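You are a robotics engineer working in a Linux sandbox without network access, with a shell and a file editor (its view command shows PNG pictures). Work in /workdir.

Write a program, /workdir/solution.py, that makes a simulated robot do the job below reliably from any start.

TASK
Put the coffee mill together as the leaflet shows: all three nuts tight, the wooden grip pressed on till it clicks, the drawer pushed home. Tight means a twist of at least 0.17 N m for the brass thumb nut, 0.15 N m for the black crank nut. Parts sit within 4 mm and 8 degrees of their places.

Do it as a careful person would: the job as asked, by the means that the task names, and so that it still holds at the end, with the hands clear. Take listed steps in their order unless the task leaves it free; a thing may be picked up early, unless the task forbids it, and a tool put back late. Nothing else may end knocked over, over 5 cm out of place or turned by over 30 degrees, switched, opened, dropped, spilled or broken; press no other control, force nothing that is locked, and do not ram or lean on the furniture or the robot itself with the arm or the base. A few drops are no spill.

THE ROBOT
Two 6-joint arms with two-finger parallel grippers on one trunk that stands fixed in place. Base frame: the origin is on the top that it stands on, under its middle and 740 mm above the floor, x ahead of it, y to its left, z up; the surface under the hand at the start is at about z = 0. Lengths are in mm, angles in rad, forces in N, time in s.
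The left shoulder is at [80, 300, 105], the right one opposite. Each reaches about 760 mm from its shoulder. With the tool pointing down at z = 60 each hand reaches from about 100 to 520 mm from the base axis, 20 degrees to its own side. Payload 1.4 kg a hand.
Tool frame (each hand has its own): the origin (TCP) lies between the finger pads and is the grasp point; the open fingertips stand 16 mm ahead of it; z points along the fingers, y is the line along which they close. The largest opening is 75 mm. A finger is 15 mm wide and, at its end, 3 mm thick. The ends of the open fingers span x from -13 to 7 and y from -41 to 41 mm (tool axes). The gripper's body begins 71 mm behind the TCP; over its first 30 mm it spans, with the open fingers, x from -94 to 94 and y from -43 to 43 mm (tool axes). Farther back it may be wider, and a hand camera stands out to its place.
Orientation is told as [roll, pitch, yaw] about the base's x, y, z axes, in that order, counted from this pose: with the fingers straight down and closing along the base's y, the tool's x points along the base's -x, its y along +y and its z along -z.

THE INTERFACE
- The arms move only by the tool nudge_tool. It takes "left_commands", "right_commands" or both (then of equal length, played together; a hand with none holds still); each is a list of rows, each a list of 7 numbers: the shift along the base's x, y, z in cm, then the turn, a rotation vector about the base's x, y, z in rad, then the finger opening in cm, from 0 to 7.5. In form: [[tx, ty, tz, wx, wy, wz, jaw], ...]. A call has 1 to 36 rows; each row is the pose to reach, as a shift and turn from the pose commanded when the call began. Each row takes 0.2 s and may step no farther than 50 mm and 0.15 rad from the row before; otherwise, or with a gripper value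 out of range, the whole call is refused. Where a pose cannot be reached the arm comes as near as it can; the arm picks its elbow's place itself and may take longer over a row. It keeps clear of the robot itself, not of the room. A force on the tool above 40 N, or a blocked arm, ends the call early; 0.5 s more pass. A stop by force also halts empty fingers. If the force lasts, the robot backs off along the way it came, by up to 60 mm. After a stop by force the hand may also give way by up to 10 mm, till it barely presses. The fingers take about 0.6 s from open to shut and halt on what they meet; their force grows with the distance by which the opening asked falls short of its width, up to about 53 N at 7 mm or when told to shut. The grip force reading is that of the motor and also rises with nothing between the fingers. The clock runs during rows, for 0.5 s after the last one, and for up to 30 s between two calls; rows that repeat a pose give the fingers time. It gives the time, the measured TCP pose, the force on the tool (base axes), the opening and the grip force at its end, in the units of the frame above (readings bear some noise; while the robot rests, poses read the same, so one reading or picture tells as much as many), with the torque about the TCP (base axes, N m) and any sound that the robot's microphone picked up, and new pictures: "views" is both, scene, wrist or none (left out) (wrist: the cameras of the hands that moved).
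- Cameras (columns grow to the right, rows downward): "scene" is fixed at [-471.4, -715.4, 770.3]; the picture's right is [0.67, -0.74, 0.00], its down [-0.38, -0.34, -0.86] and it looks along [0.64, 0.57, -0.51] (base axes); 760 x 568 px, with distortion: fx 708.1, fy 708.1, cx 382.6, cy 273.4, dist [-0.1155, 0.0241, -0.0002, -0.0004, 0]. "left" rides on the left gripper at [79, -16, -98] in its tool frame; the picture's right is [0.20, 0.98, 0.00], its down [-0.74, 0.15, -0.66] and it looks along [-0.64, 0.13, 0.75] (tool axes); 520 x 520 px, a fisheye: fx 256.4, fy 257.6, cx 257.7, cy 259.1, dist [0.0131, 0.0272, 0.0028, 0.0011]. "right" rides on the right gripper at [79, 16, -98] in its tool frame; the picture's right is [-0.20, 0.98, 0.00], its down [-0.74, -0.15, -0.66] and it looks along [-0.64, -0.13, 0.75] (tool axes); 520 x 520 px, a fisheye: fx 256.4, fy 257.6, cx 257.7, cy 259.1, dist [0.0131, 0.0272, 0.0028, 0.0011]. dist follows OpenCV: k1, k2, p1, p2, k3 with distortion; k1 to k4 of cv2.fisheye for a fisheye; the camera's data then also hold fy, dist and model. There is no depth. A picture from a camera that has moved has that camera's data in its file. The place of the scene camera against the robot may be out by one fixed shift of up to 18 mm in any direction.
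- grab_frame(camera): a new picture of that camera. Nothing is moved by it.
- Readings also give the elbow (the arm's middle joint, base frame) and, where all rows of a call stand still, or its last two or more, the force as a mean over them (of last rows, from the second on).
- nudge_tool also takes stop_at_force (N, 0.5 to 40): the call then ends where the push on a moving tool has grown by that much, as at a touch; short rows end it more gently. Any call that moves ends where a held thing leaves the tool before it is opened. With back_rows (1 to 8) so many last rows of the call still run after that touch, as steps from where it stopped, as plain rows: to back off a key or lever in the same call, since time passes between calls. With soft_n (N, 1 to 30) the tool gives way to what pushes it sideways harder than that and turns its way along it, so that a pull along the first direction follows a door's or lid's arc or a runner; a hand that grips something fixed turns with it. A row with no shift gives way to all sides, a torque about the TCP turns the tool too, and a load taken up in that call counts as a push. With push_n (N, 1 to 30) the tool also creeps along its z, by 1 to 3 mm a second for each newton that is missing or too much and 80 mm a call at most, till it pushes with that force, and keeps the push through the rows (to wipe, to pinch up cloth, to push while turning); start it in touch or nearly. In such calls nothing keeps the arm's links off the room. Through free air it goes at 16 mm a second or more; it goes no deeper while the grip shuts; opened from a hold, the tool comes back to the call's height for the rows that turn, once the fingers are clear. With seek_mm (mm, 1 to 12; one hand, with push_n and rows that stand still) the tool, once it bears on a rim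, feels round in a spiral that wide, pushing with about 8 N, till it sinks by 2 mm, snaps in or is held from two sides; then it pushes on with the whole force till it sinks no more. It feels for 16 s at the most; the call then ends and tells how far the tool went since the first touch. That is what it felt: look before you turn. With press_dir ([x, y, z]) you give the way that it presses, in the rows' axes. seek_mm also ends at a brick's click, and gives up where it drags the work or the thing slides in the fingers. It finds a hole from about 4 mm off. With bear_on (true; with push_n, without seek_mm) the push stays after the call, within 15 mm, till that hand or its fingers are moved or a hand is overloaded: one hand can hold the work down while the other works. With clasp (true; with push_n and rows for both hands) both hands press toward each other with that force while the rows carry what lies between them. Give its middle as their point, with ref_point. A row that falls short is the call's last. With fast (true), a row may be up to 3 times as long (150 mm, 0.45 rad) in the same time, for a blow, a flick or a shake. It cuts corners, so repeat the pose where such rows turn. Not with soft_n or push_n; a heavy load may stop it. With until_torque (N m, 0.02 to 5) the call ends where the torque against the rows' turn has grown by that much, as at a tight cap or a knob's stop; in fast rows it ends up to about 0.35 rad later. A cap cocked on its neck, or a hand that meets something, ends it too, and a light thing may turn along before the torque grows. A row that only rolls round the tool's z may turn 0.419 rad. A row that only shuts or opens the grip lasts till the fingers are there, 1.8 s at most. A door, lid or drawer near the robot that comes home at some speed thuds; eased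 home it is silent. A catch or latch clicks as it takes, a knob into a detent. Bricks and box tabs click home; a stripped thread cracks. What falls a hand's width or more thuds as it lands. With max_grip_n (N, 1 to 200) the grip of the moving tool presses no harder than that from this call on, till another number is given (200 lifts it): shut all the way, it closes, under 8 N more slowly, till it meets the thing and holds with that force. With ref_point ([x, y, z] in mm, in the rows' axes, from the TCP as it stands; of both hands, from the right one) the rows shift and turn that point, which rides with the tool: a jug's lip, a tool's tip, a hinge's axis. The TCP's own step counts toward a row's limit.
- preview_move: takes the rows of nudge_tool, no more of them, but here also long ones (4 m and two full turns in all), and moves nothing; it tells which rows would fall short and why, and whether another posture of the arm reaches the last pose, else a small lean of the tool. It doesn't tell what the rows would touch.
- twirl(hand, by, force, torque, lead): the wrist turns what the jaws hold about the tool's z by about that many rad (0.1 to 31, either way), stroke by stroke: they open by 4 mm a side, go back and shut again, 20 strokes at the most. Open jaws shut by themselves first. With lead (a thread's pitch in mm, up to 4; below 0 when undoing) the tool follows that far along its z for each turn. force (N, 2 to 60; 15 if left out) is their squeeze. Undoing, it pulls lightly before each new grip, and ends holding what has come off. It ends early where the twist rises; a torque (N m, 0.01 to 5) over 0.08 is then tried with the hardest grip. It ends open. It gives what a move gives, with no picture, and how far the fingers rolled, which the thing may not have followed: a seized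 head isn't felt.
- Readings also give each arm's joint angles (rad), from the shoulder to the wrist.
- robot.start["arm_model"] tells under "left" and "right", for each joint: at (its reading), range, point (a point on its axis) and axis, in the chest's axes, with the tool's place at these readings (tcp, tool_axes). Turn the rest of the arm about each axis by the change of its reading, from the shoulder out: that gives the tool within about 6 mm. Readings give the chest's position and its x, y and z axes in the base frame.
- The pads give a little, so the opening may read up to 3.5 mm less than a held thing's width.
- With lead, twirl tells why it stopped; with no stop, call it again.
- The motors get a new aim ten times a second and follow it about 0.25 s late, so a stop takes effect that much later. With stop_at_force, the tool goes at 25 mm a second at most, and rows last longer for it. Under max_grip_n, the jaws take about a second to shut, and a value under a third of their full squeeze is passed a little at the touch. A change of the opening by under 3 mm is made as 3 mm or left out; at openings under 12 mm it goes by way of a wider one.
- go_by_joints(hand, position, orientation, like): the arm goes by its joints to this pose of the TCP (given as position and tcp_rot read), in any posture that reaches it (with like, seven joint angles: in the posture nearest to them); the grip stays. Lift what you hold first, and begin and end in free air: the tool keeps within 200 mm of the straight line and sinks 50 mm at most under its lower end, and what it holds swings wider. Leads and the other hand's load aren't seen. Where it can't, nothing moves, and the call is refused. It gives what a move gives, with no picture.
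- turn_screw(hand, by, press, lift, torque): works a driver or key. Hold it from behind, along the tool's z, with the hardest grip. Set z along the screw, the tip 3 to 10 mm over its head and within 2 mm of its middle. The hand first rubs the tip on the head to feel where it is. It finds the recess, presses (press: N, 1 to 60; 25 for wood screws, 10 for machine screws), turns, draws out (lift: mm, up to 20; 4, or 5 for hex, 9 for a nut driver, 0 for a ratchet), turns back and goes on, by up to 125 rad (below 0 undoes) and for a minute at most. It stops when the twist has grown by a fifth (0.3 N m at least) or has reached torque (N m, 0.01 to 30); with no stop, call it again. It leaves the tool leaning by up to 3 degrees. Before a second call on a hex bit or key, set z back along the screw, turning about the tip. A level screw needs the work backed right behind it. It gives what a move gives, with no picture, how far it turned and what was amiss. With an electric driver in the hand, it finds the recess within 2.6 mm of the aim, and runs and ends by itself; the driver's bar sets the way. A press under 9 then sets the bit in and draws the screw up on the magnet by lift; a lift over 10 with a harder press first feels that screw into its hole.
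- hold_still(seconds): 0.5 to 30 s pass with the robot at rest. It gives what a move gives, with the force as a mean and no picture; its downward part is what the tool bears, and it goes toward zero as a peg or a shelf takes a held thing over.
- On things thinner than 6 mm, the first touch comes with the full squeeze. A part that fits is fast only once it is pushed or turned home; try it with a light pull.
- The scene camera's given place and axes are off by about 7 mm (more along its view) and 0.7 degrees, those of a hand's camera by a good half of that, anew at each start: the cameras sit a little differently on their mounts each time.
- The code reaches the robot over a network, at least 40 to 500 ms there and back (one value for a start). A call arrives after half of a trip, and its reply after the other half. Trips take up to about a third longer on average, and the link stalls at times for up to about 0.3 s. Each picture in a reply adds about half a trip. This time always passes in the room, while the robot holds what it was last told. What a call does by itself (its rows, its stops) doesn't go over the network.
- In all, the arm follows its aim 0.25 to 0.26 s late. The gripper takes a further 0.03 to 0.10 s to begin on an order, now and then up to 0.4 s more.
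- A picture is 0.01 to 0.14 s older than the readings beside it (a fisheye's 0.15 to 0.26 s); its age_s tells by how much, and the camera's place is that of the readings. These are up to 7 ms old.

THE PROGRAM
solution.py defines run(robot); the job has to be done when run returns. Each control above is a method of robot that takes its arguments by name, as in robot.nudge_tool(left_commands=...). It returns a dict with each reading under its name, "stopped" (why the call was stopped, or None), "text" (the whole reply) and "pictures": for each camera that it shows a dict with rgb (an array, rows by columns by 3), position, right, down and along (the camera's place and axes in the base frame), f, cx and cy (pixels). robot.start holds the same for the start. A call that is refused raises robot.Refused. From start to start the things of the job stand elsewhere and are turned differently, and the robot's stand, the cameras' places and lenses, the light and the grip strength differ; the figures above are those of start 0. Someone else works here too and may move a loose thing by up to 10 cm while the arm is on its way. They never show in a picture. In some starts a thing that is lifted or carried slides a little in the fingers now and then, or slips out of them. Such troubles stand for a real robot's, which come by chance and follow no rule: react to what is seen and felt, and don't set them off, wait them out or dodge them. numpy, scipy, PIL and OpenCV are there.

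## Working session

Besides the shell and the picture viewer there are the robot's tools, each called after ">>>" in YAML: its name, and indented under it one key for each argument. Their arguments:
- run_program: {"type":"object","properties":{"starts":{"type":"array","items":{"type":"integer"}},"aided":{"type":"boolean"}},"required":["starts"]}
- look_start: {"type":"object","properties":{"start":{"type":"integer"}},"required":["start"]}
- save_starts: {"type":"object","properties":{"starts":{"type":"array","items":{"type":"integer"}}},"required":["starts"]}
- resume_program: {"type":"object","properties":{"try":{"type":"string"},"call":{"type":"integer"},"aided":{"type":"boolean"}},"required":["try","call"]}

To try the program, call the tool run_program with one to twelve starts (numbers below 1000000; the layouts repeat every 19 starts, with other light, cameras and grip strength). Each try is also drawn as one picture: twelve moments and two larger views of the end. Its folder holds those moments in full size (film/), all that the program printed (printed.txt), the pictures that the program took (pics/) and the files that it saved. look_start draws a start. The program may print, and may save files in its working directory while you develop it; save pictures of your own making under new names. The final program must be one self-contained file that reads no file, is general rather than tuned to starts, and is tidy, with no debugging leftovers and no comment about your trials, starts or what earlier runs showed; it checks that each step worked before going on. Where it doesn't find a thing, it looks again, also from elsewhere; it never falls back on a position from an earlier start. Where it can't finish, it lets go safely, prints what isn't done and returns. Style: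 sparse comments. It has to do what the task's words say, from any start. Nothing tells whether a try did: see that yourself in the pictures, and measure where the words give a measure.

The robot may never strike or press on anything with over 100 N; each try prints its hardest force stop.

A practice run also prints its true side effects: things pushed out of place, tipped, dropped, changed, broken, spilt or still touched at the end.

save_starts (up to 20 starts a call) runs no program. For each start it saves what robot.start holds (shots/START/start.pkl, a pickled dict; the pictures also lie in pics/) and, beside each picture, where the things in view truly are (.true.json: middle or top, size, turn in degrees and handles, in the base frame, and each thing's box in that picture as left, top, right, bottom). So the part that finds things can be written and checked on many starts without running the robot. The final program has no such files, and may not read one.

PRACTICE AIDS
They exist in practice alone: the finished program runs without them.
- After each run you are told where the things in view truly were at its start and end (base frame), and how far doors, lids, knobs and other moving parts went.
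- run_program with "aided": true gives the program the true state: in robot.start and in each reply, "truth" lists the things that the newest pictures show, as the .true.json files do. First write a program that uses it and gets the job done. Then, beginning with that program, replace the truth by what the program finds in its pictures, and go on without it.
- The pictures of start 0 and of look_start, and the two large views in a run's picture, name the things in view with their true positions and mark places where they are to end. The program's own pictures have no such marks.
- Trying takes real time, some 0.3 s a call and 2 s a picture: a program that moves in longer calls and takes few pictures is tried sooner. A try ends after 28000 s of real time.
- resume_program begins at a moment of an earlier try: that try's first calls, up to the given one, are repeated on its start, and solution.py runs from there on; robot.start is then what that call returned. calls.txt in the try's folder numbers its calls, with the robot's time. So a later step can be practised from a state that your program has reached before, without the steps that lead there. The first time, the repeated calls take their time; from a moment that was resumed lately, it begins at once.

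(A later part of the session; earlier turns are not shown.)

>>> run_program:
  starts: [78,79,80,81,82,83,84,85,86,88]
  aided: true

```text
start 78: the program ran to its end; ended at 2216 s after 572 calls; force stops 0; side effects: none; picture: runs/042_start78/film.png
truly, at the start (base frame, mm): coffee mill body middle [260.0, 120.0, 49.0], turned -90.0 degrees; ring burr middle [225.0, 231.0, 16.0], turned -121.0 degrees; burr spindle middle [230.0, 345.0, 64.0], turned -90.0 degrees; copper hopper middle [342.0, 315.0, 34.0], turned -90.0 degrees; spindle bush middle [311.0, -122.0, 17.0], turned -16.0 degrees; hopper cover middle [241.0, -66.0, 15.0], turned 171.0 degrees; mill crank middle [382.0, -185.0, 20.0], turned 72.0 degrees; brass washer middle [280.0, -195.0, 18.0], turned -90.0 degrees; grounds drawer middle [254.0, 422.0, 31.0], turned -90.0 degrees; brass thumb nut middle [250.0, -144.0, 18.0], turned 82.0 degrees; black crank nut middle [229.0, 20.0, 12.0], turned 105.0 degrees; wooden crank grip middle [354.0, -58.0, 21.0], turned -172.0 degrees; table football ball middle [281.0, -305.0, 22.0], turned 79.0 degrees; small ball dish middle [281.0, -305.0, 10.0], turned -101.0 degrees; burr board middle [280.0, 350.0, 17.0], turned -90.0 degrees; coffee mill leaflet middle [549.0, 139.0, 133.0], turned -84.0 degrees
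truly, at the end (base frame, mm): coffee mill body middle [260.0, 120.0, 49.0], turned -90.0 degrees; copper hopper middle [261.0, 119.0, 110.0], turned -45.0 degrees; hopper cover middle [260.0, 119.0, 143.0], turned -166.0 degrees; mill crank middle [247.0, 78.0, 161.0], turned -108.0 degrees; brass washer middle [254.0, 105.0, 162.0], turned -35.0 degrees; grounds drawer middle [254.0, 422.0, 31.0], turned -90.0 degrees; brass thumb nut middle [308.0, 73.0, 98.0], turned -81.0 degrees; wooden crank grip middle [354.0, -58.0, 21.0], turned -172.0 degrees; red-striped towel middle [346.0, 571.0, 20.0], its own corners [[441.0, 648.0, 2.0], [374.0, 563.0, 1.0], [283.0, 493.0, 1.0], [299.0, 680.0, 1.0]], 24% lying open; burr board middle [280.0, 350.0, 17.0], turned -90.0 degrees; table football ball middle [281.0, -305.0, 22.0], turned 79.0 degrees; small ball dish middle [281.0, -305.0, 10.0], turned -101.0 degrees
Stopped because the washer was not found. Not done: washer, crank nut, wooden grip, pointing the crank, drawer
572 calls; ['390 the washer does not sit in its place', '427 the washer was not found', '463 the washer was not found', '499 the washer was not found', '535 the washer was not found', '571 the washer was not found']

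start 79: the program ran to its end; ended at 435 s after 134 calls; force stops 0; side effects: none; picture: runs/042_start79/film.png
truly, at the start (base frame, mm): coffee mill body middle [269.0, 71.0, 49.0], turned -93.0 degrees; ring burr middle [225.0, 187.0, 16.0], turned 28.0 degrees; burr spindle middle [230.0, 295.0, 64.0], turned -90.0 degrees; copper hopper middle [360.0, 247.0, 34.0], turned 150.0 degrees; spindle bush middle [185.0, -182.0, 17.0], turned -90.0 degrees; hopper cover middle [277.0, -110.0, 15.0], turned -90.0 degrees; mill crank middle [340.0, -177.0, 23.0], turned -90.0 degrees; brass washer middle [280.0, -245.0, 18.0], turned -90.0 degrees; grounds drawer middle [172.0, 389.0, 30.0], turned 175.0 degrees; brass thumb nut middle [342.0, -51.0, 18.0], turned -25.0 degrees; brass thumb nut middle [227.0, -184.0, 18.0], turned 37.0 degrees; black crank nut middle [282.0, -46.0, 20.0], turned -9.0 degrees; wooden crank grip middle [406.0, -174.0, 13.0], turned -83.0 degrees; table football ball middle [354.0, -357.0, 22.0], turned 106.0 degrees; small ball dish middle [354.0, -357.0, 10.0], turned -74.0 degrees; burr board middle [280.0, 300.0, 17.0], turned -90.0 degrees
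truly, at the end (base frame, mm): coffee mill body middle [269.0, 71.0, 49.0], turned -93.0 degrees; ring burr middle [268.0, 70.0, 92.0], turned 61.0 degrees; burr spindle middle [375.0, 381.0, 14.0], turned -64.0 degrees; copper hopper middle [360.0, 247.0, 34.0], turned 151.0 degrees; spindle bush middle [185.0, -182.0, 17.0], turned -90.0 degrees; hopper cover middle [277.0, -110.0, 15.0], turned -90.0 degrees; mill crank middle [340.0, -177.0, 23.0], turned -90.0 degrees; brass washer middle [280.0, -245.0, 18.0], turned -90.0 degrees; grounds drawer middle [172.0, 389.0, 30.0], turned 175.0 degrees; brass thumb nut middle [342.0, -51.0, 18.0], turned -25.0 degrees; brass thumb nut middle [227.0, -184.0, 18.0], turned 37.0 degrees; black crank nut middle [282.0, -46.0, 20.0], turned -9.0 degrees; wooden crank grip middle [406.0, -174.0, 13.0], turned -83.0 degrees; crank board middle [280.0, -160.0, 10.0], turned -90.0 degrees; table football ball middle [354.0, -357.0, 22.0], turned 106.0 degrees; small ball dish middle [354.0, -357.0, 10.0], turned -74.0 degrees
    tried(moved(best.pose, np.r_[UP, 0.12 * rz(way)[:, 0]], centre), best_views(views, centre, 5))
    ~~~~~^^^^^^^^^^^^^^^^^^^^^^^^^^^^^^^^^^^^^^^^^^^^^^^^^^^^^^^^^^^^^^^^^^^^^^^^^^^^^^^^^^^^^^^^^
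  File "solution.py", line 1194, in tried
    close = np.linalg.norm(near[0].C[:3, 3] - T[:3, 3]) < 14 * shape.radius
                           ~~~~^^^
IndexError: list index out of range

start 80: the program ran to its end; ended at 1814 s after 547 calls; force stops 0; side effects: none; picture: runs/042_start80/film.png
truly, at the start (base frame, mm): coffee mill body middle [331.0, 137.0, 49.0], turned -88.0 degrees; ring burr middle [227.0, 265.0, 15.0], turned 41.0 degrees; burr spindle middle [280.0, 345.0, 64.0], turned -90.0 degrees; copper hopper middle [463.0, 236.0, 30.0], turned -93.0 degrees; spindle bush middle [385.0, -25.0, 17.0], turned -90.0 degrees; hopper cover middle [327.0, -60.0, 15.0], turned -90.0 degrees; mill crank middle [412.0, -114.0, 21.0], turned -84.0 degrees; brass washer middle [330.0, -195.0, 18.0], turned -90.0 degrees; grounds drawer middle [303.0, 422.0, 31.0], turned -90.0 degrees; brass thumb nut middle [231.0, -33.0, 18.0], turned 101.0 degrees; brass thumb nut middle [429.0, -14.0, 18.0], turned -133.0 degrees; black crank nut middle [263.0, -185.0, 20.0], turned 146.0 degrees; wooden crank grip middle [350.0, 17.0, 18.0], turned 59.0 degrees; table football ball middle [372.0, -334.0, 22.0], turned 76.0 degrees; small ball dish middle [372.0, -334.0, 10.0], turned -104.0 degrees; burr board middle [330.0, 350.0, 17.0], turned -90.0 degrees
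truly, at the end (base frame, mm): coffee mill body middle [331.0, 137.0, 49.0], turned -88.0 degrees; ring burr middle [332.0, 137.0, 92.0], turned -97.0 degrees; burr spindle middle [332.0, 137.0, 118.0], turned -138.0 degrees; copper hopper middle [331.0, 137.0, 110.0], turned -43.0 degrees; spindle bush middle [385.0, -25.0, 17.0], turned -90.0 degrees; hopper cover middle [327.0, -60.0, 15.0], turned -90.0 degrees; mill crank middle [412.0, -114.0, 21.0], turned -84.0 degrees; brass washer middle [330.0, -195.0, 18.0], turned -90.0 degrees; grounds drawer middle [303.0, 422.0, 31.0], turned -90.0 degrees; brass thumb nut middle [283.0, 182.0, 98.0], turned 143.0 degrees; brass thumb nut middle [380.0, 91.0, 98.0], turned -122.0 degrees; black crank nut middle [263.0, -185.0, 20.0], turned 146.0 degrees; wooden crank grip middle [350.0, 17.0, 18.0], turned 59.0 degrees; burr board middle [330.0, 350.0, 17.0], turned -90.0 degrees; red-striped towel middle [395.0, 571.0, 18.0], its own corners [[492.0, 648.0, 2.0], [424.0, 563.0, 1.0], [325.0, 494.0, 1.0], [349.0, 680.0, 1.0]], 24% lying open; coffee mill leaflet middle [611.0, 144.0, 133.0], turned -88.0 degrees
  File "solution.py", line 2009, in shift
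    return self.put_down(self.pick(name, plan), plan.place, spot)
                         ~~~~~~~~~^^^^^^^^^^^^
  File "solution.py", line 1891, in pick
    raise Trouble(f'the {LABELS[sort]} is no longer where it was seen')
<run_path>.Trouble: the bush is no longer where it was seen

start 81: the program ran to its end; ended at 2267 s after 757 calls; force stops 0; side effects: none; picture: runs/042_start81/film.png
truly, at the start (base frame, mm): coffee mill body middle [319.0, 115.0, 49.0], turned -23.0 degrees; ring burr middle [269.0, 248.0, 16.0], turned 17.0 degrees; burr spindle middle [280.0, 345.0, 64.0], turned -90.0 degrees; copper hopper middle [404.0, 398.0, 34.0], turned -157.0 degrees; spindle bush middle [233.0, -161.0, 17.0], turned 87.0 degrees; hopper cover middle [325.0, -64.0, 15.0], turned -92.0 degrees; mill crank middle [420.0, -105.0, 20.0], turned 36.0 degrees; brass washer middle [323.0, -199.0, 18.0], turned -92.0 degrees; grounds drawer middle [219.0, 433.0, 30.0], turned 75.0 degrees; brass thumb nut middle [262.0, -43.0, 18.0], turned 42.0 degrees; brass thumb nut middle [262.0, -87.0, 18.0], turned -92.0 degrees; black crank nut middle [247.0, -206.0, 20.0], turned 10.0 degrees; wooden crank grip middle [338.0, -145.0, 21.0], turned 78.0 degrees; table football ball middle [341.0, -307.0, 22.0], turned 64.0 degrees; small ball dish middle [341.0, -307.0, 10.0], turned -116.0 degrees; burr board middle [330.0, 350.0, 17.0], turned -90.0 degrees
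truly, at the end (base frame, mm): coffee mill body middle [319.0, 115.0, 49.0], turned -24.0 degrees; copper hopper middle [318.0, 114.0, 110.0], turned -159.0 degrees; spindle bush middle [319.0, 114.0, 135.0], turned -99.0 degrees; hopper cover middle [318.0, 114.0, 143.0], turned -71.0 degrees; mill crank middle [357.0, 95.0, 164.0], turned -26.0 degrees; brass washer middle [320.0, 113.0, 163.0], turned 143.0 degrees; grounds drawer middle [310.0, 93.0, 35.0], turned -24.0 degrees; brass thumb nut middle [381.0, 139.0, 98.0], turned 94.0 degrees; brass thumb nut middle [257.0, 91.0, 98.0], turned -58.0 degrees; black crank nut middle [320.0, 113.0, 177.0], turned -136.0 degrees; wooden crank grip middle [396.0, 76.0, 178.0], turned -69.0 degrees; red-striped towel middle [396.0, 571.0, 20.0], its own corners [[491.0, 648.0, 2.0], [424.0, 563.0, 1.0], [333.0, 493.0, 1.0], [349.0, 680.0, 1.0]], 24% lying open; burr board middle [330.0, 350.0, 17.0], turned -90.0 degrees; teal t-shirt middle [157.0, -860.0, 32.0], its own corners (two of the hem, then the upper outer ends) [[-6.0, -838.0, 10.0], [54.0, -825.0, 58.0], [122.0, -798.0, 64.0], [56.0, -786.0, 29.0]], the middle of its top edge [142.0, -770.0, 60.0], 18% lying open
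757 calls; ['391 the crank slipped out of the fingers', '471 the crank was missed']

start 82: the program ran to its end; ended at 1980 s after 623 calls; force stops 0; side effects: none; picture: runs/042_start82/film.png
truly, at the start (base frame, mm): coffee mill body middle [280.0, 89.0, 49.0], turned -94.0 degrees; ring burr middle [240.0, 224.0, 16.0], turned -89.0 degrees; burr spindle middle [239.0, 294.0, 64.0], turned -89.0 degrees; copper hopper middle [351.0, 266.0, 34.0], turned -89.0 degrees; spindle bush middle [218.0, -49.0, 17.0], turned -16.0 degrees; hopper cover middle [277.0, -110.0, 15.0], turned -90.0 degrees; mill crank middle [364.0, -213.0, 21.0], turned -66.0 degrees; brass washer middle [280.0, -245.0, 18.0], turned -90.0 degrees; grounds drawer middle [261.0, 371.0, 31.0], turned -89.0 degrees; brass thumb nut middle [269.0, -26.0, 10.0], turned -37.0 degrees; brass thumb nut middle [215.0, -135.0, 18.0], turned -90.0 degrees; black crank nut middle [427.0, -133.0, 12.0], turned -28.0 degrees; wooden crank grip middle [126.0, -227.0, 13.0], turned 34.0 degrees; table football ball middle [313.0, -361.0, 22.0], turned 76.0 degrees; small ball dish middle [313.0, -361.0, 10.0], turned -104.0 degrees; burr board middle [289.0, 300.0, 17.0], turned -89.0 degrees
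truly, at the end (base frame, mm): coffee mill body middle [280.0, 89.0, 49.0], turned -93.0 degrees; copper hopper middle [280.0, 90.0, 110.0], turned -48.0 degrees; hopper cover middle [280.0, 90.0, 143.0], turned -78.0 degrees; mill crank middle [278.0, 47.0, 164.0], turned -92.0 degrees; brass washer middle [281.0, 88.0, 163.0], turned 7.0 degrees; grounds drawer middle [256.0, 91.0, 35.0], turned -93.0 degrees; brass thumb nut middle [236.0, 139.0, 98.0], turned -29.0 degrees; black crank nut middle [280.0, 88.0, 177.0], turned -79.0 degrees; wooden crank grip middle [277.0, 4.0, 178.0], turned -39.0 degrees; red-striped towel middle [346.0, 521.0, 20.0], its own corners [[441.0, 598.0, 2.0], [374.0, 513.0, 1.0], [283.0, 443.0, 1.0], [299.0, 630.0, 1.0]], 24% lying open; table football ball middle [313.0, -361.0, 22.0], turned 76.0 degrees; small ball dish middle [313.0, -361.0, 10.0], turned -104.0 degrees; burr board middle [289.0, 300.0, 17.0], turned -89.0 degrees; crank board middle [282.0, -161.0, 10.0], turned -90.0 degrees
623 calls; ['300 the cover slipped out of the fingers']

start 83: the program ran to its end; ended at 1484 s after 442 calls; force stops 0; side effects: mill topnut is still touched; picture: runs/042_start83/film.png
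truly, at the start (base frame, mm): coffee mill body middle [310.0, 170.0, 49.0], turned -90.0 degrees; ring burr middle [295.0, 276.0, 15.0], turned 8.0 degrees; burr spindle middle [280.0, 395.0, 64.0], turned -90.0 degrees; copper hopper middle [426.0, 363.0, 34.0], turned -86.0 degrees; spindle bush middle [295.0, 85.0, 12.0], turned 180.0 degrees; hopper cover middle [327.0, -10.0, 15.0], turned -90.0 degrees; mill crank middle [390.0, -77.0, 23.0], turned -90.0 degrees; brass washer middle [330.0, -145.0, 18.0], turned -90.0 degrees; grounds drawer middle [304.0, 472.0, 31.0], turned -90.0 degrees; brass thumb nut middle [256.0, -96.0, 18.0], turned -160.0 degrees; brass thumb nut middle [268.0, 6.0, 18.0], turned -83.0 degrees; black crank nut middle [243.0, 69.0, 12.0], turned -166.0 degrees; wooden crank grip middle [265.0, -150.0, 26.0], turned -90.0 degrees; table football ball middle [487.0, -219.0, 22.0], turned 125.0 degrees; small ball dish middle [487.0, -219.0, 10.0], turned -55.0 degrees; burr board middle [330.0, 400.0, 17.0], turned -90.0 degrees
truly, at the end (base frame, mm): coffee mill body middle [310.0, 170.0, 49.0], turned -90.0 degrees; burr spindle middle [310.0, 169.0, 118.0], turned 174.0 degrees; copper hopper middle [310.0, 170.0, 110.0], turned -45.0 degrees; hopper cover middle [310.0, 171.0, 143.0], turned -75.0 degrees; mill crank middle [306.0, 127.0, 162.0], turned -96.0 degrees; brass washer middle [310.0, 169.0, 164.0], turned -33.0 degrees; grounds drawer middle [304.0, 472.0, 31.0], turned -90.0 degrees; brass thumb nut middle [263.0, 217.0, 98.0], turned -109.0 degrees; brass thumb nut middle [357.0, 122.0, 98.0], turned -91.0 degrees; black crank nut middle [305.0, 175.0, 203.0], turned -145.0 degrees; wooden crank grip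 middle [265.0, -150.0, 26.0], turned -90.0 degrees; burr board middle [330.0, 400.0, 17.0], turned -90.0 degrees; red-striped towel middle [396.0, 621.0, 20.0], its own corners [[491.0, 698.0, 2.0], [424.0, 613.0, 1.0], [333.0, 543.0, 1.0], [349.0, 730.0, 1.0]], 24% lying open; crank board middle [330.0, -60.0, 10.0], turned -90.0 degrees; coffee mill leaflet middle [598.0, 166.0, 133.0], turned -86.0 degrees
    p, hand = skeleton(self.side, q)[0], carry(self.real(q), hand_balls(gap, self.palm)) + [0, 0, 0, 6]
              ~~~~~~~~^^^^^^^^^^^^^^
  File "solution.py", line 632, in skeleton
    A, foot = rz(q[0]), shoulder(side)
                 ~^^^
TypeError: 'NoneType' object is not subscriptable

start 84: the program ran to its end; ended at 2138 s after 638 calls; force stops 0; side effects: none; picture: runs/042_start84/film.png
truly, at the start (base frame, mm): coffee mill body middle [273.0, 129.0, 49.0], turned -88.0 degrees; ring burr middle [292.0, 288.0, 16.0], turned -172.0 degrees; burr spindle middle [280.0, 345.0, 64.0], turned -90.0 degrees; copper hopper middle [435.0, 216.0, 32.0], turned -63.0 degrees; spindle bush middle [396.0, -10.0, 17.0], turned -30.0 degrees; hopper cover middle [336.0, -113.0, 15.0], turned 2.0 degrees; mill crank middle [390.0, -127.0, 23.0], turned -90.0 degrees; brass washer middle [330.0, -195.0, 18.0], turned -90.0 degrees; grounds drawer middle [303.0, 422.0, 31.0], turned -90.0 degrees; brass thumb nut middle [444.0, -138.0, 12.0], turned 89.0 degrees; brass thumb nut middle [244.0, -70.0, 18.0], turned 87.0 degrees; black crank nut middle [324.0, -4.0, 20.0], turned 178.0 degrees; wooden crank grip middle [269.0, -166.0, 21.0], turned 27.0 degrees; table football ball middle [323.0, -302.0, 22.0], turned 119.0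 degrees; small ball dish middle [323.0, -302.0, 10.0], turned -61.0 degrees; burr board middle [330.0, 350.0, 17.0], turned -90.0 degrees
truly, at the end (base frame, mm): coffee mill body middle [274.0, 129.0, 49.0], turned -88.0 degrees; copper hopper middle [273.0, 130.0, 110.0], turned -43.0 degrees; hopper cover middle [273.0, 129.0, 143.0], turned 28.0 degrees; mill crank middle [276.0, 86.0, 164.0], turned -87.0 degrees; brass washer middle [274.0, 128.0, 163.0], turned -22.0 degrees; grounds drawer middle [249.0, 130.0, 35.0], turned -88.0 degrees; brass thumb nut middle [225.0, 175.0, 98.0], turned 3.0 degrees; brass thumb nut middle [322.0, 84.0, 98.0], turned 117.0 degrees; black crank nut middle [273.0, 128.0, 177.0], turned 156.0 degrees; wooden crank grip middle [278.0, 43.0, 178.0], turned -123.0 degrees; red-striped towel middle [396.0, 571.0, 20.0], its own corners [[491.0, 648.0, 2.0], [424.0, 563.0, 1.0], [333.0, 493.0, 1.0], [349.0, 680.0, 1.0]], 24% lying open; burr board middle [330.0, 350.0, 17.0], turned -90.0 degrees; table football ball middle [323.0, -302.0, 22.0], turned 119.0 degrees; small ball dish middle [323.0, -302.0, 10.0], turned -61.0 degrees; teal t-shirt middle [157.0, -860.0, 32.0], its own corners (two of the hem, then the upper outer ends) [[-6.0, -838.0, 10.0], [54.0, -825.0, 58.0], [122.0, -798.0, 64.0], [56.0, -786.0, 29.0]], the middle of its top edge [142.0, -770.0, 60.0], 18% lying open
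638 calls; []

start 85: the program ran to its end; ended at 2127 s after 684 calls; force stops 0; side effects: none; picture: runs/042_start85/film.png
truly, at the start (base frame, mm): coffee mill body middle [209.0, 121.0, 49.0], turned -92.0 degrees; burr spindle middle [180.0, 345.0, 64.0], turned -90.0 degrees; copper hopper middle [280.0, 256.0, 34.0], turned 169.0 degrees; hopper cover middle [212.0, -14.0, 15.0], turned -110.0 degrees; mill crank middle [317.0, -176.0, 19.0], turned -150.0 degrees; brass washer middle [230.0, -195.0, 18.0], turned -90.0 degrees; grounds drawer middle [204.0, 422.0, 31.0], turned -90.0 degrees; brass thumb nut middle [129.0, 19.0, 10.0], turned -44.0 degrees; brass thumb nut middle [165.0, -85.0, 18.0], turned -90.0 degrees; black crank nut middle [328.0, -35.0, 20.0], turned 171.0 degrees; wooden crank grip middle [166.0, -129.0, 21.0], turned 4.0 degrees; table football ball middle [269.0, -328.0, 22.0], turned 65.0 degrees; small ball dish middle [269.0, -328.0, 10.0], turned -115.0 degrees; burr board middle [230.0, 350.0, 17.0], turned -90.0 degrees; coffee mill leaflet middle [512.0, 100.0, 133.0], turned -86.0 degrees; crank board middle [230.0, -110.0, 10.0], turned -90.0 degrees
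truly, at the end (base frame, mm): coffee mill body middle [219.0, 119.0, 49.0], turned -87.0 degrees; copper hopper middle [218.0, 120.0, 110.0], turned 137.0 degrees; spindle bush middle [218.0, 119.0, 135.0], turned 17.0 degrees; hopper cover middle [218.0, 119.0, 143.0], turned -118.0 degrees; mill crank middle [220.0, 76.0, 164.0], turned -88.0 degrees; brass washer middle [218.0, 118.0, 163.0], turned 107.0 degrees; grounds drawer middle [179.0, -81.0, 31.0], turned 0.0 degrees; brass thumb nut middle [170.0, 164.0, 98.0], turned -43.0 degrees; black crank nut middle [218.0, 118.0, 177.0], turned -180.0 degrees; wooden crank grip middle [222.0, 33.0, 178.0], turned -61.0 degrees; red-striped towel middle [296.0, 571.0, 20.0], its own corners [[391.0, 648.0, 2.0], [324.0, 563.0, 1.0], [233.0, 493.0, 1.0], [249.0, 680.0, 1.0]], 24% lying open; table football ball middle [269.0, -328.0, 22.0], turned 65.0 degrees; burr board middle [230.0, 350.0, 17.0], turned -90.0 degrees; small ball dish middle [269.0, -328.0, 10.0], turned -115.0 degrees
Not done, because the right hand was stopped: stopped in row 3 (right hand): the force on the tool changed by as much as was asked; the commanded pose now lies on the row's line, as far along as the tool got: drawer
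684 calls; ['633 the right hand was stopped: stopped in row 3 (right hand): t', '640 the right hand was stopped: stopped in row 3 (right hand): t', '647 the right hand was stopped: stopped in row 3 (right hand): t', '652 no hand can bring the drawer to its place', '663 there is no free way for the right arm', '682 the right hand was stopped: stopped in row 3 (right hand): t']

start 86: the program ran to its end; ended at 2379 s after 829 calls; force stops 0; side effects: none; picture: runs/042_start86/film.png
truly, at the start (base frame, mm): coffee mill body middle [310.0, -30.0, 49.0], turned -90.0 degrees; ring burr middle [254.0, 120.0, 16.0], turned -102.0 degrees; burr spindle middle [280.0, 195.0, 64.0], turned -90.0 degrees; copper hopper middle [450.0, 82.0, 31.0], turned -72.0 degrees; spindle bush middle [301.0, -283.0, 17.0], turned -30.0 degrees; hopper cover middle [327.0, -210.0, 15.0], turned -90.0 degrees; mill crank middle [390.0, -277.0, 23.0], turned -90.0 degrees; brass washer middle [330.0, -345.0, 18.0], turned -90.0 degrees; grounds drawer middle [260.0, 276.0, 31.0], turned -93.0 degrees; brass thumb nut middle [411.0, -131.0, 10.0], turned -64.0 degrees; brass thumb nut middle [289.0, -148.0, 18.0], turned -11.0 degrees; black crank nut middle [247.0, -296.0, 20.0], turned -143.0 degrees; wooden crank grip middle [265.0, -350.0, 26.0], turned -90.0 degrees; crank board middle [330.0, -260.0, 10.0], turned -90.0 degrees; red-striped towel middle [396.0, 421.0, 20.0], its own corners [[491.0, 498.0, 2.0], [424.0, 413.0, 1.0], [333.0, 343.0, 1.0], [349.0, 530.0, 1.0]], 24% lying open; burr board middle [330.0, 200.0, 17.0], turned -90.0 degrees
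truly, at the end (base frame, mm): coffee mill body middle [311.0, -30.0, 49.0], turned -89.0 degrees; burr spindle middle [311.0, -30.0, 118.0], turned -96.0 degrees; copper hopper middle [311.0, -29.0, 110.0], turned -44.0 degrees; spindle bush middle [311.0, -30.0, 135.0], turned 16.0 degrees; hopper cover middle [311.0, -29.0, 143.0], turned -63.0 degrees; mill crank middle [310.0, -73.0, 164.0], turned -91.0 degrees; brass washer middle [311.0, -31.0, 163.0], turned 85.0 degrees; grounds drawer middle [287.0, -31.0, 35.0], turned -90.0 degrees; brass thumb nut middle [359.0, -77.0, 98.0], turned 173.0 degrees; brass thumb nut middle [264.0, 17.0, 98.0], turned -7.0 degrees; black crank nut middle [311.0, -31.0, 177.0], turned 0.0 degrees; wooden crank grip middle [309.0, -116.0, 178.0], turned -106.0 degrees; red-striped towel middle [396.0, 421.0, 20.0], its own corners [[491.0, 498.0, 2.0], [424.0, 413.0, 1.0], [333.0, 343.0, 1.0], [349.0, 530.0, 1.0]], 24% lying open; table football ball middle [454.0, -440.0, 22.0], turned 88.0 degrees; small ball dish middle [454.0, -440.0, 10.0], turned -92.0 degrees; crank board middle [330.0, -261.0, 10.0], turned -90.0 degrees
829 calls; ['117 the hopper does not go down', '699 the wooden grip does not sit in its place']

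start 88: the program ran to its end; ended at 1936 s after 605 calls; force stops 0; side effects: none; picture: runs/042_start88/film.png
truly, at the start (base frame, mm): coffee mill body middle [273.0, 174.0, 49.0], turned -96.0 degrees; ring burr middle [263.0, 319.0, 16.0], turned 77.0 degrees; burr spindle middle [230.0, 395.0, 64.0], turned -90.0 degrees; copper hopper middle [402.0, 308.0, 31.0], turned -87.0 degrees; spindle bush middle [207.0, 39.0, 17.0], turned 81.0 degrees; hopper cover middle [277.0, -10.0, 15.0], turned -90.0 degrees; mill crank middle [391.0, -78.0, 18.0], turned -17.0 degrees; brass washer middle [280.0, -145.0, 18.0], turned -90.0 degrees; grounds drawer middle [253.0, 472.0, 31.0], turned -90.0 degrees; brass thumb nut middle [259.0, -107.0, 18.0], turned -169.0 degrees; brass thumb nut middle [354.0, -17.0, 18.0], turned 91.0 degrees; black crank nut middle [215.0, -95.0, 20.0], turned -90.0 degrees; wooden crank grip middle [215.0, -150.0, 26.0], turned -90.0 degrees; table football ball middle [361.0, -262.0, 22.0], turned 104.0 degrees; small ball dish middle [361.0, -262.0, 10.0], turned -76.0 degrees; burr board middle [280.0, 400.0, 17.0], turned -90.0 degrees
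truly, at the end (base frame, mm): coffee mill body middle [282.0, 172.0, 49.0], turned -90.0 degrees; copper hopper middle [282.0, 172.0, 110.0], turned -45.0 degrees; hopper cover middle [281.0, 172.0, 143.0], turned -67.0 degrees; mill crank middle [280.0, 129.0, 164.0], turned -91.0 degrees; brass washer middle [282.0, 171.0, 163.0], turned -88.0 degrees; grounds drawer middle [254.0, 472.0, 31.0], turned -90.0 degrees; brass thumb nut middle [235.0, 219.0, 98.0], turned -109.0 degrees; brass thumb nut middle [329.0, 125.0, 98.0], turned 112.0 degrees; black crank nut middle [281.0, 171.0, 177.0], turned 173.0 degrees; wooden crank grip middle [279.0, 86.0, 177.0], turned -92.0 degrees; burr board middle [280.0, 400.0, 17.0], turned -90.0 degrees; red-striped towel middle [346.0, 621.0, 20.0], its own corners [[441.0, 698.0, 2.0], [374.0, 613.0, 1.0], [283.0, 543.0, 1.0], [299.0, 730.0, 1.0]], 24% lying open; table football ball middle [361.0, -262.0, 22.0], turned 104.0 degrees; small ball dish middle [361.0, -262.0, 10.0], turned -76.0 degrees; teal t-shirt middle [107.0, -810.0, 32.0], its own corners (two of the hem, then the upper outer ends) [[-56.0, -788.0, 10.0], [4.0, -775.0, 58.0], [72.0, -748.0, 64.0], [6.0, -736.0, 29.0]], the middle of its top edge [92.0, -720.0, 60.0], 18% lying open
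               ~~~~~~~~~~^^^^^^^^^^
  File "solution.py", line 2112, in bring
    plan = self.fetch(name, self.planner(name, **choice))
  File "solution.py", line 2022, in fetch
    raise Trouble(f'no hand can bring the {LABELS[kind(name)]} to its place')
<run_path>.Trouble: no hand can bring the drawer to its place
```

```bash
cd /workdir/dev; ./st 042; ./lg ../runs/042_start78 200 | grep -n "=====\|TROUBLE" | head -30
```

```text
78 sv:23 ring:17 spindle:19 hopper:24 nut1:96 nut2:89 bush:26 cover:18 crank:56 washer:204T6
79 sv:22 ring:16 spindle:96h18T1
80 sv:42T1 ring:15 spindle:18 hopper:113h22T1 nut1:104T1 nut2:100 bush:155T4
81 sv:22 ring:15 spindle:18 hopper:26 nut1:118 nut2:119 bush:23h1 cover:17 crank:139T2 washer:16 cap:163h3 wooden:39h3 pointing:7 drawer:35h1
82 sv:22 ring:16 spindle:20 hopper:27 nut1:96 nut2:86 bush:25 cover:29T1 crank:27h1 washer:20 cap:156 wooden:50h3 pointing:8 drawer:41h1
83 sv:22 ring:19h2 spindle:15 hopper:35h3 nut1:107h1 nut2:99 bush:71h1T2 cover:19 crank:29h4 washer:16 cap:10
84 sv:22 ring:15 spindle:17 hopper:23 nut1:91 nut2:116 bush:30h1 cover:16 crank:27 washer:16 cap:150 wooden:33 pointing:8 drawer:74h6
85 sv:25 ring:16 spindle:16 hopper:26 nut1:84 nut2:158 bush:30h1 cover:19 crank:19 washer:17 cap:155 wooden:41 pointing:8 drawer:70T6
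86 sv:22 ring:21h3 spindle:18 hopper:87h18T1 nut1:149 nut2:112h5 bush:26h1 cover:16 crank:30h4 washer:24h3 cap:152h1 wooden:88h13T1 pointing:10 drawer:74h6
88 sv:22 ring:15 spindle:16 hopper:23 nut1:102 nut2:100 bush:31h2 cover:44T2 crank:21 washer:17h1 cap:133 wooden:31 pointing:8 drawer:42T5
1:[0] ===== 0 finding the parts
18:[23] ===== 1 ring burr
32:[40] ===== 2 spindle
49:[59] ===== 3 hopper
71:[83] ===== 4 first thumb nut
96:[179] ===== 5 second thumb nut
120:[268] ===== 6 bush
143:[294] ===== 7 cover
158:[312] ===== 8 crank
183:[368] ===== 9 washer
202:[390] TROUBLE the washer does not sit in its place
216:[427] TROUBLE the washer was not found
230:[463] TROUBLE the washer was not found
244:[499] TROUBLE the washer was not found
258:[535] TROUBLE the washer was not found
272:[571] TROUBLE the washer was not found
```

```bash
cd /workdir/dev; cat survey.py world.py
```

```text
# Heading from the shoulder, distance, height, tilt, lean and roll of the right hand; the left one mirrors them.
SURVEY = [(0, 290, 200, 14, 0, 0), (-12, 170, 195, 12, 0, 0), (15, 210, 195, 10, -6, -75), (22, 330, 195, 18, -8, -60),
          (38, 400, 190, 24, 0, 0), (48, 330, 205, 38, 12, 20), (58, 240, 200, 12, 0, 0), (45, 260, 195, 10, 8, 70),
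          (12, 300, 195, 14, 10, 65)]
UNKNOWN = [block(-300, 900, -900, 900, -50, 0), block(100, 420, -200, 520, 0, 125), block(480, 900, -300, 420, 0, 270)]
HAND_PLAY = vec(2, 2, 1.5, 0.007, 0.007, 0.007)
MILL_PLAY = vec(3, 3, 0.02)
HELD_PLAY = vec(0.7, 0.3, 0.5, 0.012, 0.012, 0.015)
SLIP_PLAY = vec(1.5, 0.4, 1.0, 0.015, 0.04, 0.02)
CROSS_PLAY = vec(2.5, 0.4, 2.5, 0.012, 0.03, 0.015, 0.5, 0.5, 0.5)
PADS = vec(0, 0, 6)
PIVOTS = dict(spindle=(0, 0, 0), crank=(0, 0, 6))
CRANK_PLAY = vec(0.5, 0.5, 0.3, 0.025, 0.025, 0.04)
Sight = namedtuple('Sight', 'view score')
LOOSE = 'hopper drawer cover dish spindle ring crank washer nut1 nut2 cap bush grip'.split()


def survey_pose(side, heading, distance, height, tilt, lean, roll):
    s = 1 if side == 'right' else -1
    heading, tilt, lean, roll = np.radians([s * heading, tilt, s * lean, s * roll])
    return pose(rz(heading) @ ry(-tilt) @ rx(lean) @ DOWN @ rz(-roll),
                shoulder(side) * [1, 1, 0] + rz(heading) @ vec(distance, 0, height))


def parked(side):
    return vec(0.75 if side == 'left' else -0.75, -0.25, 1.55, 1.2, 0, 0)


def middle(name, T):
    return apply(T, SHAPES[kind(name)].middle)


def finger_screens(arm, view):
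    return [(FINGER, inv(view.C) @ arm.tool @ np.diag([1, s, 1, 1]) @ pose(p=(0, arm.gap / 2, 0))) for s in (1, -1)]


def pitches(name):
    return np.array([0, -1, 1, -2, 2]) * min(4 / SHAPES[kind(name)].radius, 0.17)


def oddness(A, B):
    """What a fit has to gain for a held part to count as moved from A to B."""
    return 0.005 * np.linalg.norm(apply(B @ inv(A), PADS) - PADS) + 0.4 * apart(A, B)[1]


def slipped(arm, view):
    """The hold that the hand took, or another one if a slide in the fingers fits the picture clearly better."""
    shape, down, part = SHAPES[kind(arm.held)], -arm.tool[2, :3], inv(arm.anchor)

    def tried(T, play):
        f = fit([(view, shape)], lambda x: [inv(arm.mount) @ moved(T, x, PADS)], play, reaches=(5, 3, 2))
        T = moved(T, f.x, PADS)
        return f.score[0] - oddness(part, T), T

    starts = [moved(part, np.r_[slide * down, 0, turn, 0], PADS) for slide in (0, 4, -4, 8, 13) for turn in pitches(arm.held)]
    score, T = max((tried(T, SLIP_PLAY) for T in starts), key=lambda f: f[0])
    #D note('slipped', tried(part, HELD_PLAY)[0], score, change(part, T))
    return inv(T) if score > max(tried(part, HELD_PLAY)[0] + 0.07, 0.33) else arm.anchor


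def two_view_hold(arm, view):
    """The hold that best fits both the hand's own last picture and one from the side; None if that shows too little."""
    shape, part, outer = SHAPES[kind(arm.held)], inv(arm.grasp), inv(view.C) @ arm.tool
    ray = unit(apply(part, shape.middle) - arm.mount[:3, 3])

    def tried(T):
        def poses(x):
            U = moved(T, x, PADS)
            return [outer @ shifted(U, np.cross(ray, x[6:])), inv(arm.mount) @ U]

        f = fit([(view, shape), (arm.seen, shape)], poses, CROSS_PLAY, reaches=(6, 3, 2))
        return f.score @ [1, 0.6] - oddness(part, moved(T, f.x, PADS)), f.score[0] * (f.seen[0] > 20), moved(T, f.x, PADS)

    starts = [moved(part, np.r_[ray * by, 0, turn, 0], PADS) for by in (0, -3.5, 3.5) for turn in pitches(arm.held)]
    _, score, T = max(map(tried, starts), key=lambda f: f[0])
    #D note('   cross', score, change(part, T), change(part, T)[:3] @ ray)
    return inv(T) if score > 0.3 else None


def best_guess(views, name, guesses, play):
    """The merit and the pose of the guess from which a part fits the views best."""
    def tried(T):
        f = fit([(view, SHAPES[name]) for view in views], lambda x: [inv(view.C) @ moved(T, x) for view in views], play, reaches=(6, 3, 2))
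        return (f.score - 0.2) @ f.seen ** 0.5, moved(T, f.x)

    found = [tried(T) for T in guesses]
    #D note('guesses', name, np.array(sorted(f[0] for f in found)[::-1][:6]))
    return max(found, key=lambda f: f[0])


class Lookout:
    """Both arms, and what their cameras find."""

    def __init__(self, robot):
        self.robot, self.readings = robot, dict(robot.start)
        self.arms = [Arm(robot, side, self.readings) for side in ('right', 'left')]
        self.world, self.sweeps = None, 0
        for arm in self.arms:
            other = self.other(arm)
            arm.neighbours = Obstacles(BASES + other.bulk(parked(other.side), 75))

    def other(self, arm):
        return self.arms[arm is self.arms[0]]

    def scene(self, *without):
        return self.world.fixed() + self.world.bulk(*without) if self.world else UNKNOWN

    def obstacles(self, arm, *without):
        other = self.other(arm)
        return Obstacles(self.scene(arm.held, *without) + other.bulk(other.q, other.gap))

    def airspace(self, arm):
        """The obstacles for travel, which keeps above low things wherever they may have been put."""
        return Obstacles(self.obstacles(arm).items + [block(-400, 1000, -900, 900, -60, 28)])

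    def park(self, arm):
        if np.abs(arm.q - parked(arm.side)).max() > 0.1:
            arm.travel(parked(arm.side), self.airspace(arm))

    def use(self, arm):
        self.park(self.other(arm))
        return arm

    def nearest(self, point):
        return min(self.arms, key=lambda arm: np.linalg.norm(point - shoulder(arm.side)))

    def sweep(self, arm):
        self.use(arm)
        views, aside = [], (0, 9, -8)[self.sweeps // 2 % 3]
        self.sweeps += 1
        for k, (heading, *place) in enumerate(SURVEY):
            arm.jaw = (75, 50, 30)[k % 3]
            q = arm.solve(survey_pose(arm.side, heading + aside, *place))
            if margin(q) > 0 and arm.route(q, self.obstacles(arm)):
                arm.travel(q, self.obstacles(arm), look=True)
                views.append(arm.snap())
        return views

    def survey(self):
        views, first = [], {arm: [] for arm in self.arms}
        if not self.sweeps:
            first = {arm: [arm.view()] for arm in self.arms}
            for arm in self.arms:
                arm.play([vec(-10, 0, 12, 0, 0, 0), vec(-20, 0, 40, 0, -0.12, 0), vec(-30, 0, 70, 0, -0.24, 0)])
        for arm in self.arms:
            seen = first[arm] + self.sweep(arm)
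            fit_mount(arm, seen[:7])
            views += map(arm.prepare, seen)
        marks = [(SHAPES['board'], T) for T in rough_calibration(views, self.arms)]
        world = World(calibrate(views, self.arms, marks, (8, 5, 3, 2))[0])
        mills = search('body', views, world, *world.region())
        if not mills:
            raise Trouble('the mill was not found')
        marks = [(SHAPES['board'], T) for T in world.boards] + [(SHAPES['body'], mills[0].pose)]
        *boards, mill = calibrate(views, self.arms, marks, (10, 8, 5, 3, 2, 2))[0]
        world = World(boards)
        world.put_mill(face_studs(flat(*mill[:2, 3], heading_of(mill)), best_views(views, middle('body', mill), 14)))
        world.bases = [placed([item], arm.base)[0] for item, arm in zip(BASES, self.arms)]
        for view in views:
            view.screens = [(SHAPES['body'], inv(view.C) @ world.things['body'])]
        world.things['leaflet'] = find_leaflet(views, world).pose
        for least in (0.33, 0.2):
            for name in (name for name in LOOSE if name not in world.things):
                found = search(kind(name), views, world, *world.region(), world.holders(name))
                #D note(name, found and (found[0].edge, middle(name, found[0].pose), np.degrees(tilt_of(found[0].pose))))
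                if found and found[0].edge > least:
                    world.set_down(name, found[0].pose)
        self.world = world
        self.face_drawer(views)
        world.home = world.things['body']

    def face_drawer(self, views):
        """Settles on which of its two possible sides the mill has the drawer's opening."""
        ways = [self.world.things['body'] @ pose(rz(turn)) for turn in (0, np.pi)]
        for attempt in range(5):
            votes = [(shows_opening(T, view), k) for k, T in enumerate(ways) for view in views]
            votes = [k if seen else 1 - k for seen, k in votes if seen is not None]
            if votes:
                return self.world.put_mill(ways[int(np.mean(votes) > 0.5)])
            T = min(ways, key=lambda T: -T[0, 1])
            point = apply(T, (0, -75, 22))
            arm = self.nearest(point) if attempt % 2 == 0 else self.other(self.nearest(point))
            views = [self.look_at(arm, point, views[-1:], lambda eye: 12 * max(0.55 - facing(T, eye), 0)).view]
        raise Trouble("the drawer's opening was not found")

    def look_at(self, arm, point, before=(), rate=lambda eye: 0, far=165, **free):
        """Observes a point from a place unlike those of the views before."""
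        def cost(option):
            alike = [unit(option[2] - point) @ unit(view.C[:3, 3] - point) for view in before]
            return option[0] + rate(option[2]) + 12 * max([a - 0.8 for a in alike] + [0])

        obstacles = self.airspace(self.use(arm))
        for _, q, _ in sorted(look_poses(arm, point, obstacles, far), key=cost)[:6]:
            arm.jaw = arm.jaw if arm.held else 75
            if arm.route(q, obstacles):
                arm.travel(q, obstacles, look=True)
                return self.observe(arm, **free)
        raise Trouble(f'the {arm.side} hand cannot look there')

    def observe(self, arm, boards=True, search=False, **free):
        """Takes a picture and fits to it the hand's place, the mill's, the held part's, and those of the free things.

        Each free thing comes with how far it may have moved."""
        world, before = self.world, arm.drift
        arm.drift = np.eye(4)
        view, tool, other = arm.picture(), arm.tool, self.other(arm)
        view.screens = finger_screens(other, view)
        if search:
            arm.anchor = slipped(arm, view)
        if 'crank' in world.fitted:
            world.turn_crank(0, 0.5)
            free = {'crank': CRANK_PLAY, **free}
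        free = {name: np.diag(play) if play.ndim == 1 else play for name, play in free.items()}
        mill, part, hand = world.things['body'], inv(arm.anchor), tool[:3, 3]
        seats = {name: seat for name, seat in dict(world.fitted, body=np.eye(4)).items() if world.shows(name)}
        loose = {name: world.things[name] for name in free if name not in seats}
        marks = [*zip(('board1', 'board2'), world.boards), ('cup', shifted(world.cup, -BOARD * UP))] * boards
        names = [*seats, *loose, *(name for name, _ in marks), *[arm.held] * bool(arm.held)]
        slots = {name: slice(16 + 6 * k, 22 + 6 * k) for k, name in enumerate(free)}

        def own(name, T, x):
            pivot = PIVOTS.get(name, SHAPES[kind(name)].middle)
            return moved(T, free[name] @ x[slots[name]], apply(T, pivot)) if name in free else T

        def state(x):
            base = moved(mill, (*x[6:8], 0, 0, 0, x[8]))
            things = {name: own(name, T, x) for name, T in [*((name, base @ seat) for name, seat in seats.items()), *loose.items()]}
            if 'grip' in seats:
                things['grip'] = own('grip', things['crank'] @ inv(seats['crank']) @ seats['grip'], x)
            return moved(np.eye(4), x, hand), things, moved(part, x[9:15], PADS)

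        def poses(x):
            drift, things, in_hand = state(x)
            inward, held = inv(drift @ view.C), inv(arm.mount) @ in_hand
            held[:3, 3] *= 1 + x[15]
            return [inward @ T for T in [*things.values(), *(T for _, T in marks)]] + [held] * bool(arm.held)

        size = 0.25 / SHAPES[kind(arm.held)].radius if arm.held else 1
        prior = np.r_[HAND_PLAY, MILL_PLAY * (0.01 if other.held else 1), HELD_PLAY, size, np.ones(6 * len(free))]
        start = np.r_[change(tool, before @ tool) * 0.7, np.zeros(len(prior) - 6)]
        items, body = [(view, SHAPES[kind(name)]) for name in names], names.index('body')
        found = fit(items, poses, prior, start, (9, 6, 4, 2, 2))
        if found.score[body] < 0.4 and found.seen[body] > 100 and not boards:
            starts = [np.r_[view.C[:3, :3] @ rz(a)[:, 0] * 8, start[3:]] for a in np.arange(7) * 2 * np.pi / 7]
            others = [fit(items, poses, prior * np.r_[2, 2, 2, np.ones(len(prior) - 3)], x, (9, 6, 4, 2, 2)) for x in starts]
            #D note('   restart', found.score[body], np.array([f.score[body] for f in others]))
            found = max([found, *others], key=lambda f: f.score[body] + 0.05 * (f is found))
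        arm.drift, things, in_hand = state(found.x)
        arm.grasp, arm.seen, view.C = inv(in_hand), view, arm.drift @ view.C
        world.update(things)
        view.screens = [(SHAPES[name], inv(view.C) @ things[name]) for name in ('body', 'hopper') if name in seats]
        view.screens.append((SHAPES['cup'], inv(view.C) @ shifted(world.cup, -BOARD * UP)))
        score = {name: value if seen > 15 else None for name, value, seen in zip(names, found.score, found.seen)}
        #D note('obs', found.x[:6], 'mill', found.x[6:9], *([arm.held, found.x[9:15], found.x[15] * 100] if arm.held else []), *[(n, free[n] @ found.x[k]) for n, k in slots.items()], ' '.join('%s:%d' % (n[:3], v * 100) for n, v in score.items() if v is not None))
        #D last = arm.held or (list(free) or [0])[-1]
        #D last and show(view, {**{n: world.things[n] for n in [*seats, *loose] if n != last}, last: arm.part if arm.held else world.things[last]}, 'obs')
        return Sight(view, score)

    def watch(self, arm, poses, point):
        """Has the other hand look at a point from the side, clear of the arm at these poses. Returns whether it can."""
        helper, own = self.other(arm), unit(point - apply(poses[-1], arm.mount[:3, 3]))
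        space = self.airspace(helper)
        obstacles = Obstacles(space.items + [item for T in poses for item in arm.bulk(arm.solve(T), arm.gap + 10)])

        def cost(option):
            ray = unit(point - option[2])
            return option[0] + 8 * (own @ ray) ** 2 + 6 * ray[2] ** 2

        helper.jaw = 75
        for _, q, _ in sorted(look_poses(helper, point, obstacles, 175, (20, 35, 50, 65), (10, 25, 39)), key=cost)[:5]:
            if helper.route(q, space):
                try:
                    helper.travel(q, space, look=True)
                except Trouble:
                    break
                #D note('watch', helper.side, apply(helper.tool, helper.mount[:3, 3]) - point, own)
                return True
        self.park(helper)
        return False

    def cross_check(self, arm):
        """Has the other hand's camera measure what the camera that rides with the held part cannot."""
        name = arm.held
        self.world.things[name] = arm.part
        view, score = self.observe(self.other(arm), False, **{name: vec(2, 2, 2, 0.02, 0.02, 0.02)})
        del self.world.things[name]
        view.screens += finger_screens(arm, view)
        grasp = two_view_hold(arm, view) if (score['body'] or 0) > 0.33 else None
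        if grasp is not None:
            arm.grasp = arm.anchor = grasp

    def locate_mill(self, sure=0.3):
        """Makes sure that the mill is where it was, and finds it again if it is not."""
        world, views, was = self.world, [], self.world.things['body']
        centre = middle('body', was)
        near = self.nearest(centre)
        for arm in (near, self.other(near), near):
            sight = self.look_at(arm, centre + 30 * UP, views, far=260)
            if (sight.score['body'] or 0) > sure:
                return
            sight.view.screens = []
            views.append(sight.view)
        found = search('body', views, World(world.boards), centre - 160, centre + 160)
        if not found or found[0].edge < 0.3:
            raise Trouble('the mill was not found')
        T = found[0].pose
        world.put_mill(flat(*T[:2, 3], heading_of(was) + wrap(heading_of(T) - heading_of(was), np.pi / 2)))

    def look_for(self, name, T, views):
        """Looks closely for a loose thing near T, then round about. Returns whether it is there."""
        centre, world = middle(name, T), self.world
        for reach, least in ((45, 0.37), (130, 0.36), (130, 0.34)):
            views.append(self.look_at(self.nearest(centre), centre, views).view)
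            found = search(kind(name), views, world.without(name), centre - reach, centre + reach, [T], 5)
            #D note('locate', name, [(round(f.edge, 2), round(f.merit, 1), int(np.degrees(tilt_of(f.pose)))) for f in found[:4]])
            #D found and show(views[-1], {name: found[0].pose}, 'locate')
            if found and found[0].edge > least:
                world.set_down(name, found[0].pose)
                return True
        return False

    def locate(self, name):
        """Looks for a loose thing where it was, then all over the table."""
        world, views = self.world, []
        if name in world.perched or name in world.things and self.look_for(name, world.things[name], views):
            return world.things[name]
        for arm in self.arms:
            views += map(arm.prepare, self.sweep(arm))
        tried = []
        for found in search(kind(name), views, world.without(name), *world.region(), world.holders(name)):
            if len(tried) < 3 and all(apart(found.pose, T)[0] > 60 for T in tried):
                tried.append(found.pose)
                if self.look_for(name, found.pose, []):
                    return world.things[name]
        raise Trouble(f'the {LABELS[kind(name)]} was not found')
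class World:
    """Where the things are."""

    def __init__(self, boards):
        self.boards = sorted(boards, key=lambda T: T[1, 3])
        self.things, self.fitted, self.perched = {}, {}, set()
        self.home, self.bases = None, BASES
        self.cup = self.boards[1] @ pose(p=(5, -50, BOARD))

    def region(self):
        return (40, self.boards[0][1, 3] - 330), (540, self.boards[1][1, 3] + 230)

    def holders(self, name):
        return dict(spindle=[self.cup], washer=[self.boards[0] @ pose(p=(85, 0, 16))]).get(name, [])

    def without(self, name):
        other = World(self.boards)
        other.things, other.home = {n: T for n, T in self.things.items() if n != name}, self.home
        return other

    def fixed(self):
        """The table and the boards come first."""
        return [block(-400, 1000, -900, 900, -60, 0), *(item for T in self.boards for item in placed(BULK['board'], T)),
                post(60, 0, 100), (pose(ry(-0.336), (-88, 0, 340)), vec(32, 32, 280), -1), *placed(BULK['pegs'], self.boards[0]),
                *placed(BULK['cup'], self.boards[1] @ pose(p=(5, -50, 0))), *self.bases]

    def bulk(self, *without):
        return [item for name, T in self.things.items() if name not in without for item in placed(BULK[kind(name)], T)]

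    def taken(self, name):
        bases = [post(75, 0, 200, *shoulder(side)[:2]) for side in ('left', 'right')]
        cup = [] if name == 'spindle' else placed(BULK['cup'], self.boards[1] @ pose(p=(5, -50, 0)))
        return Obstacles(self.bulk(name) + bases + cup + [post(70, 0, 300, 0, 0)])

    def support(self, P):
        height = np.zeros(P.shape[:-1])
        for T in self.boards:
            height[(np.abs(apply(inv(T), P)[..., :2]) < [124, 104]).all(-1)] = BOARD
        if self.home is not None:
            height[(np.abs(apply(inv(self.things['body']), P)[..., :2]) < 62).all(-1)] = TOP
        return np.where((np.abs(apply(inv(self.boards[0]), P)[..., :2] - [85, 0]) < [5, 12]).all(-1), 16, height)

    def leeway(self, name, T):
        """How far a thing found near T may be off it; it may lean where the ground under it is uneven."""
        under = self.support(apply(T, SHAPES[name].corners))
        if name == 'crank' or T[2, 3] > TOP + 3 or np.ptp(under) > 0 and name not in ('body', 'leaflet', 'washer'):
            return vec(5, 5, 3, 0.15, 0.15, 0.15)
        return vec(5, 5, 0.8, 0.03, 0.03, 0.15) * (1 if SHAPES[name].radius < 70 else vec(3, 3, 1, 0.2, 0.2, 1))

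    def grounded(self, name, T):
        """T, lifted out of the ground if it is sunk in a little."""
        corners = apply(T, SHAPES[kind(name)].corners)
        sunk = self.support(corners) - corners[:, 2]
        return shifted(T, UP * sunk[sunk < 3.5].max(initial=0))

    def set_down(self, name, T):
        """Notes where a loose thing lies; a round one gets its y axis level."""
        if not LOOKS[kind(name)][2]:
            T = pose(rz(np.arctan2(T[1, 2], T[0, 2])) @ ry(tilt_of(T)), T[:3, 3])
        self.things[name] = self.grounded(name, T)

    def put_mill(self, T):
        self.things['body'] = T
        for name, seat in self.fitted.items():
            self.things[name] = T @ seat

    def mark_fitted(self, name, T):
        self.fitted[name], self.things[name] = inv(self.things['body']) @ T, T

    def turn_crank(self, angle, keep=0.0):
        """Notes a turn of the crank, and keeps only a share of its lean and shift off the spindle."""
        seat = self.fitted['crank']
        level = pose(rz(heading_of(seat)) @ ry(0.02), UP * SEATS['crank'].height)
        step = pose(rz(angle)) @ moved(level, keep * change(level, seat)) @ inv(seat)
        for name in {'crank', 'grip'} & set(self.fitted):
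            self.mark_fitted(name, self.things['body'] @ step @ self.fitted[name])

    def update(self, poses):
        self.put_mill(poses['body'])
        for name, T in poses.items():
            if name in self.fitted:
                self.mark_fitted(name, T)
            else:
                self.things[name] = T

    def shows(self, name):
        return dict(ring='hopper', bush='cover', washer='cap').get(name) not in self.fitted
```

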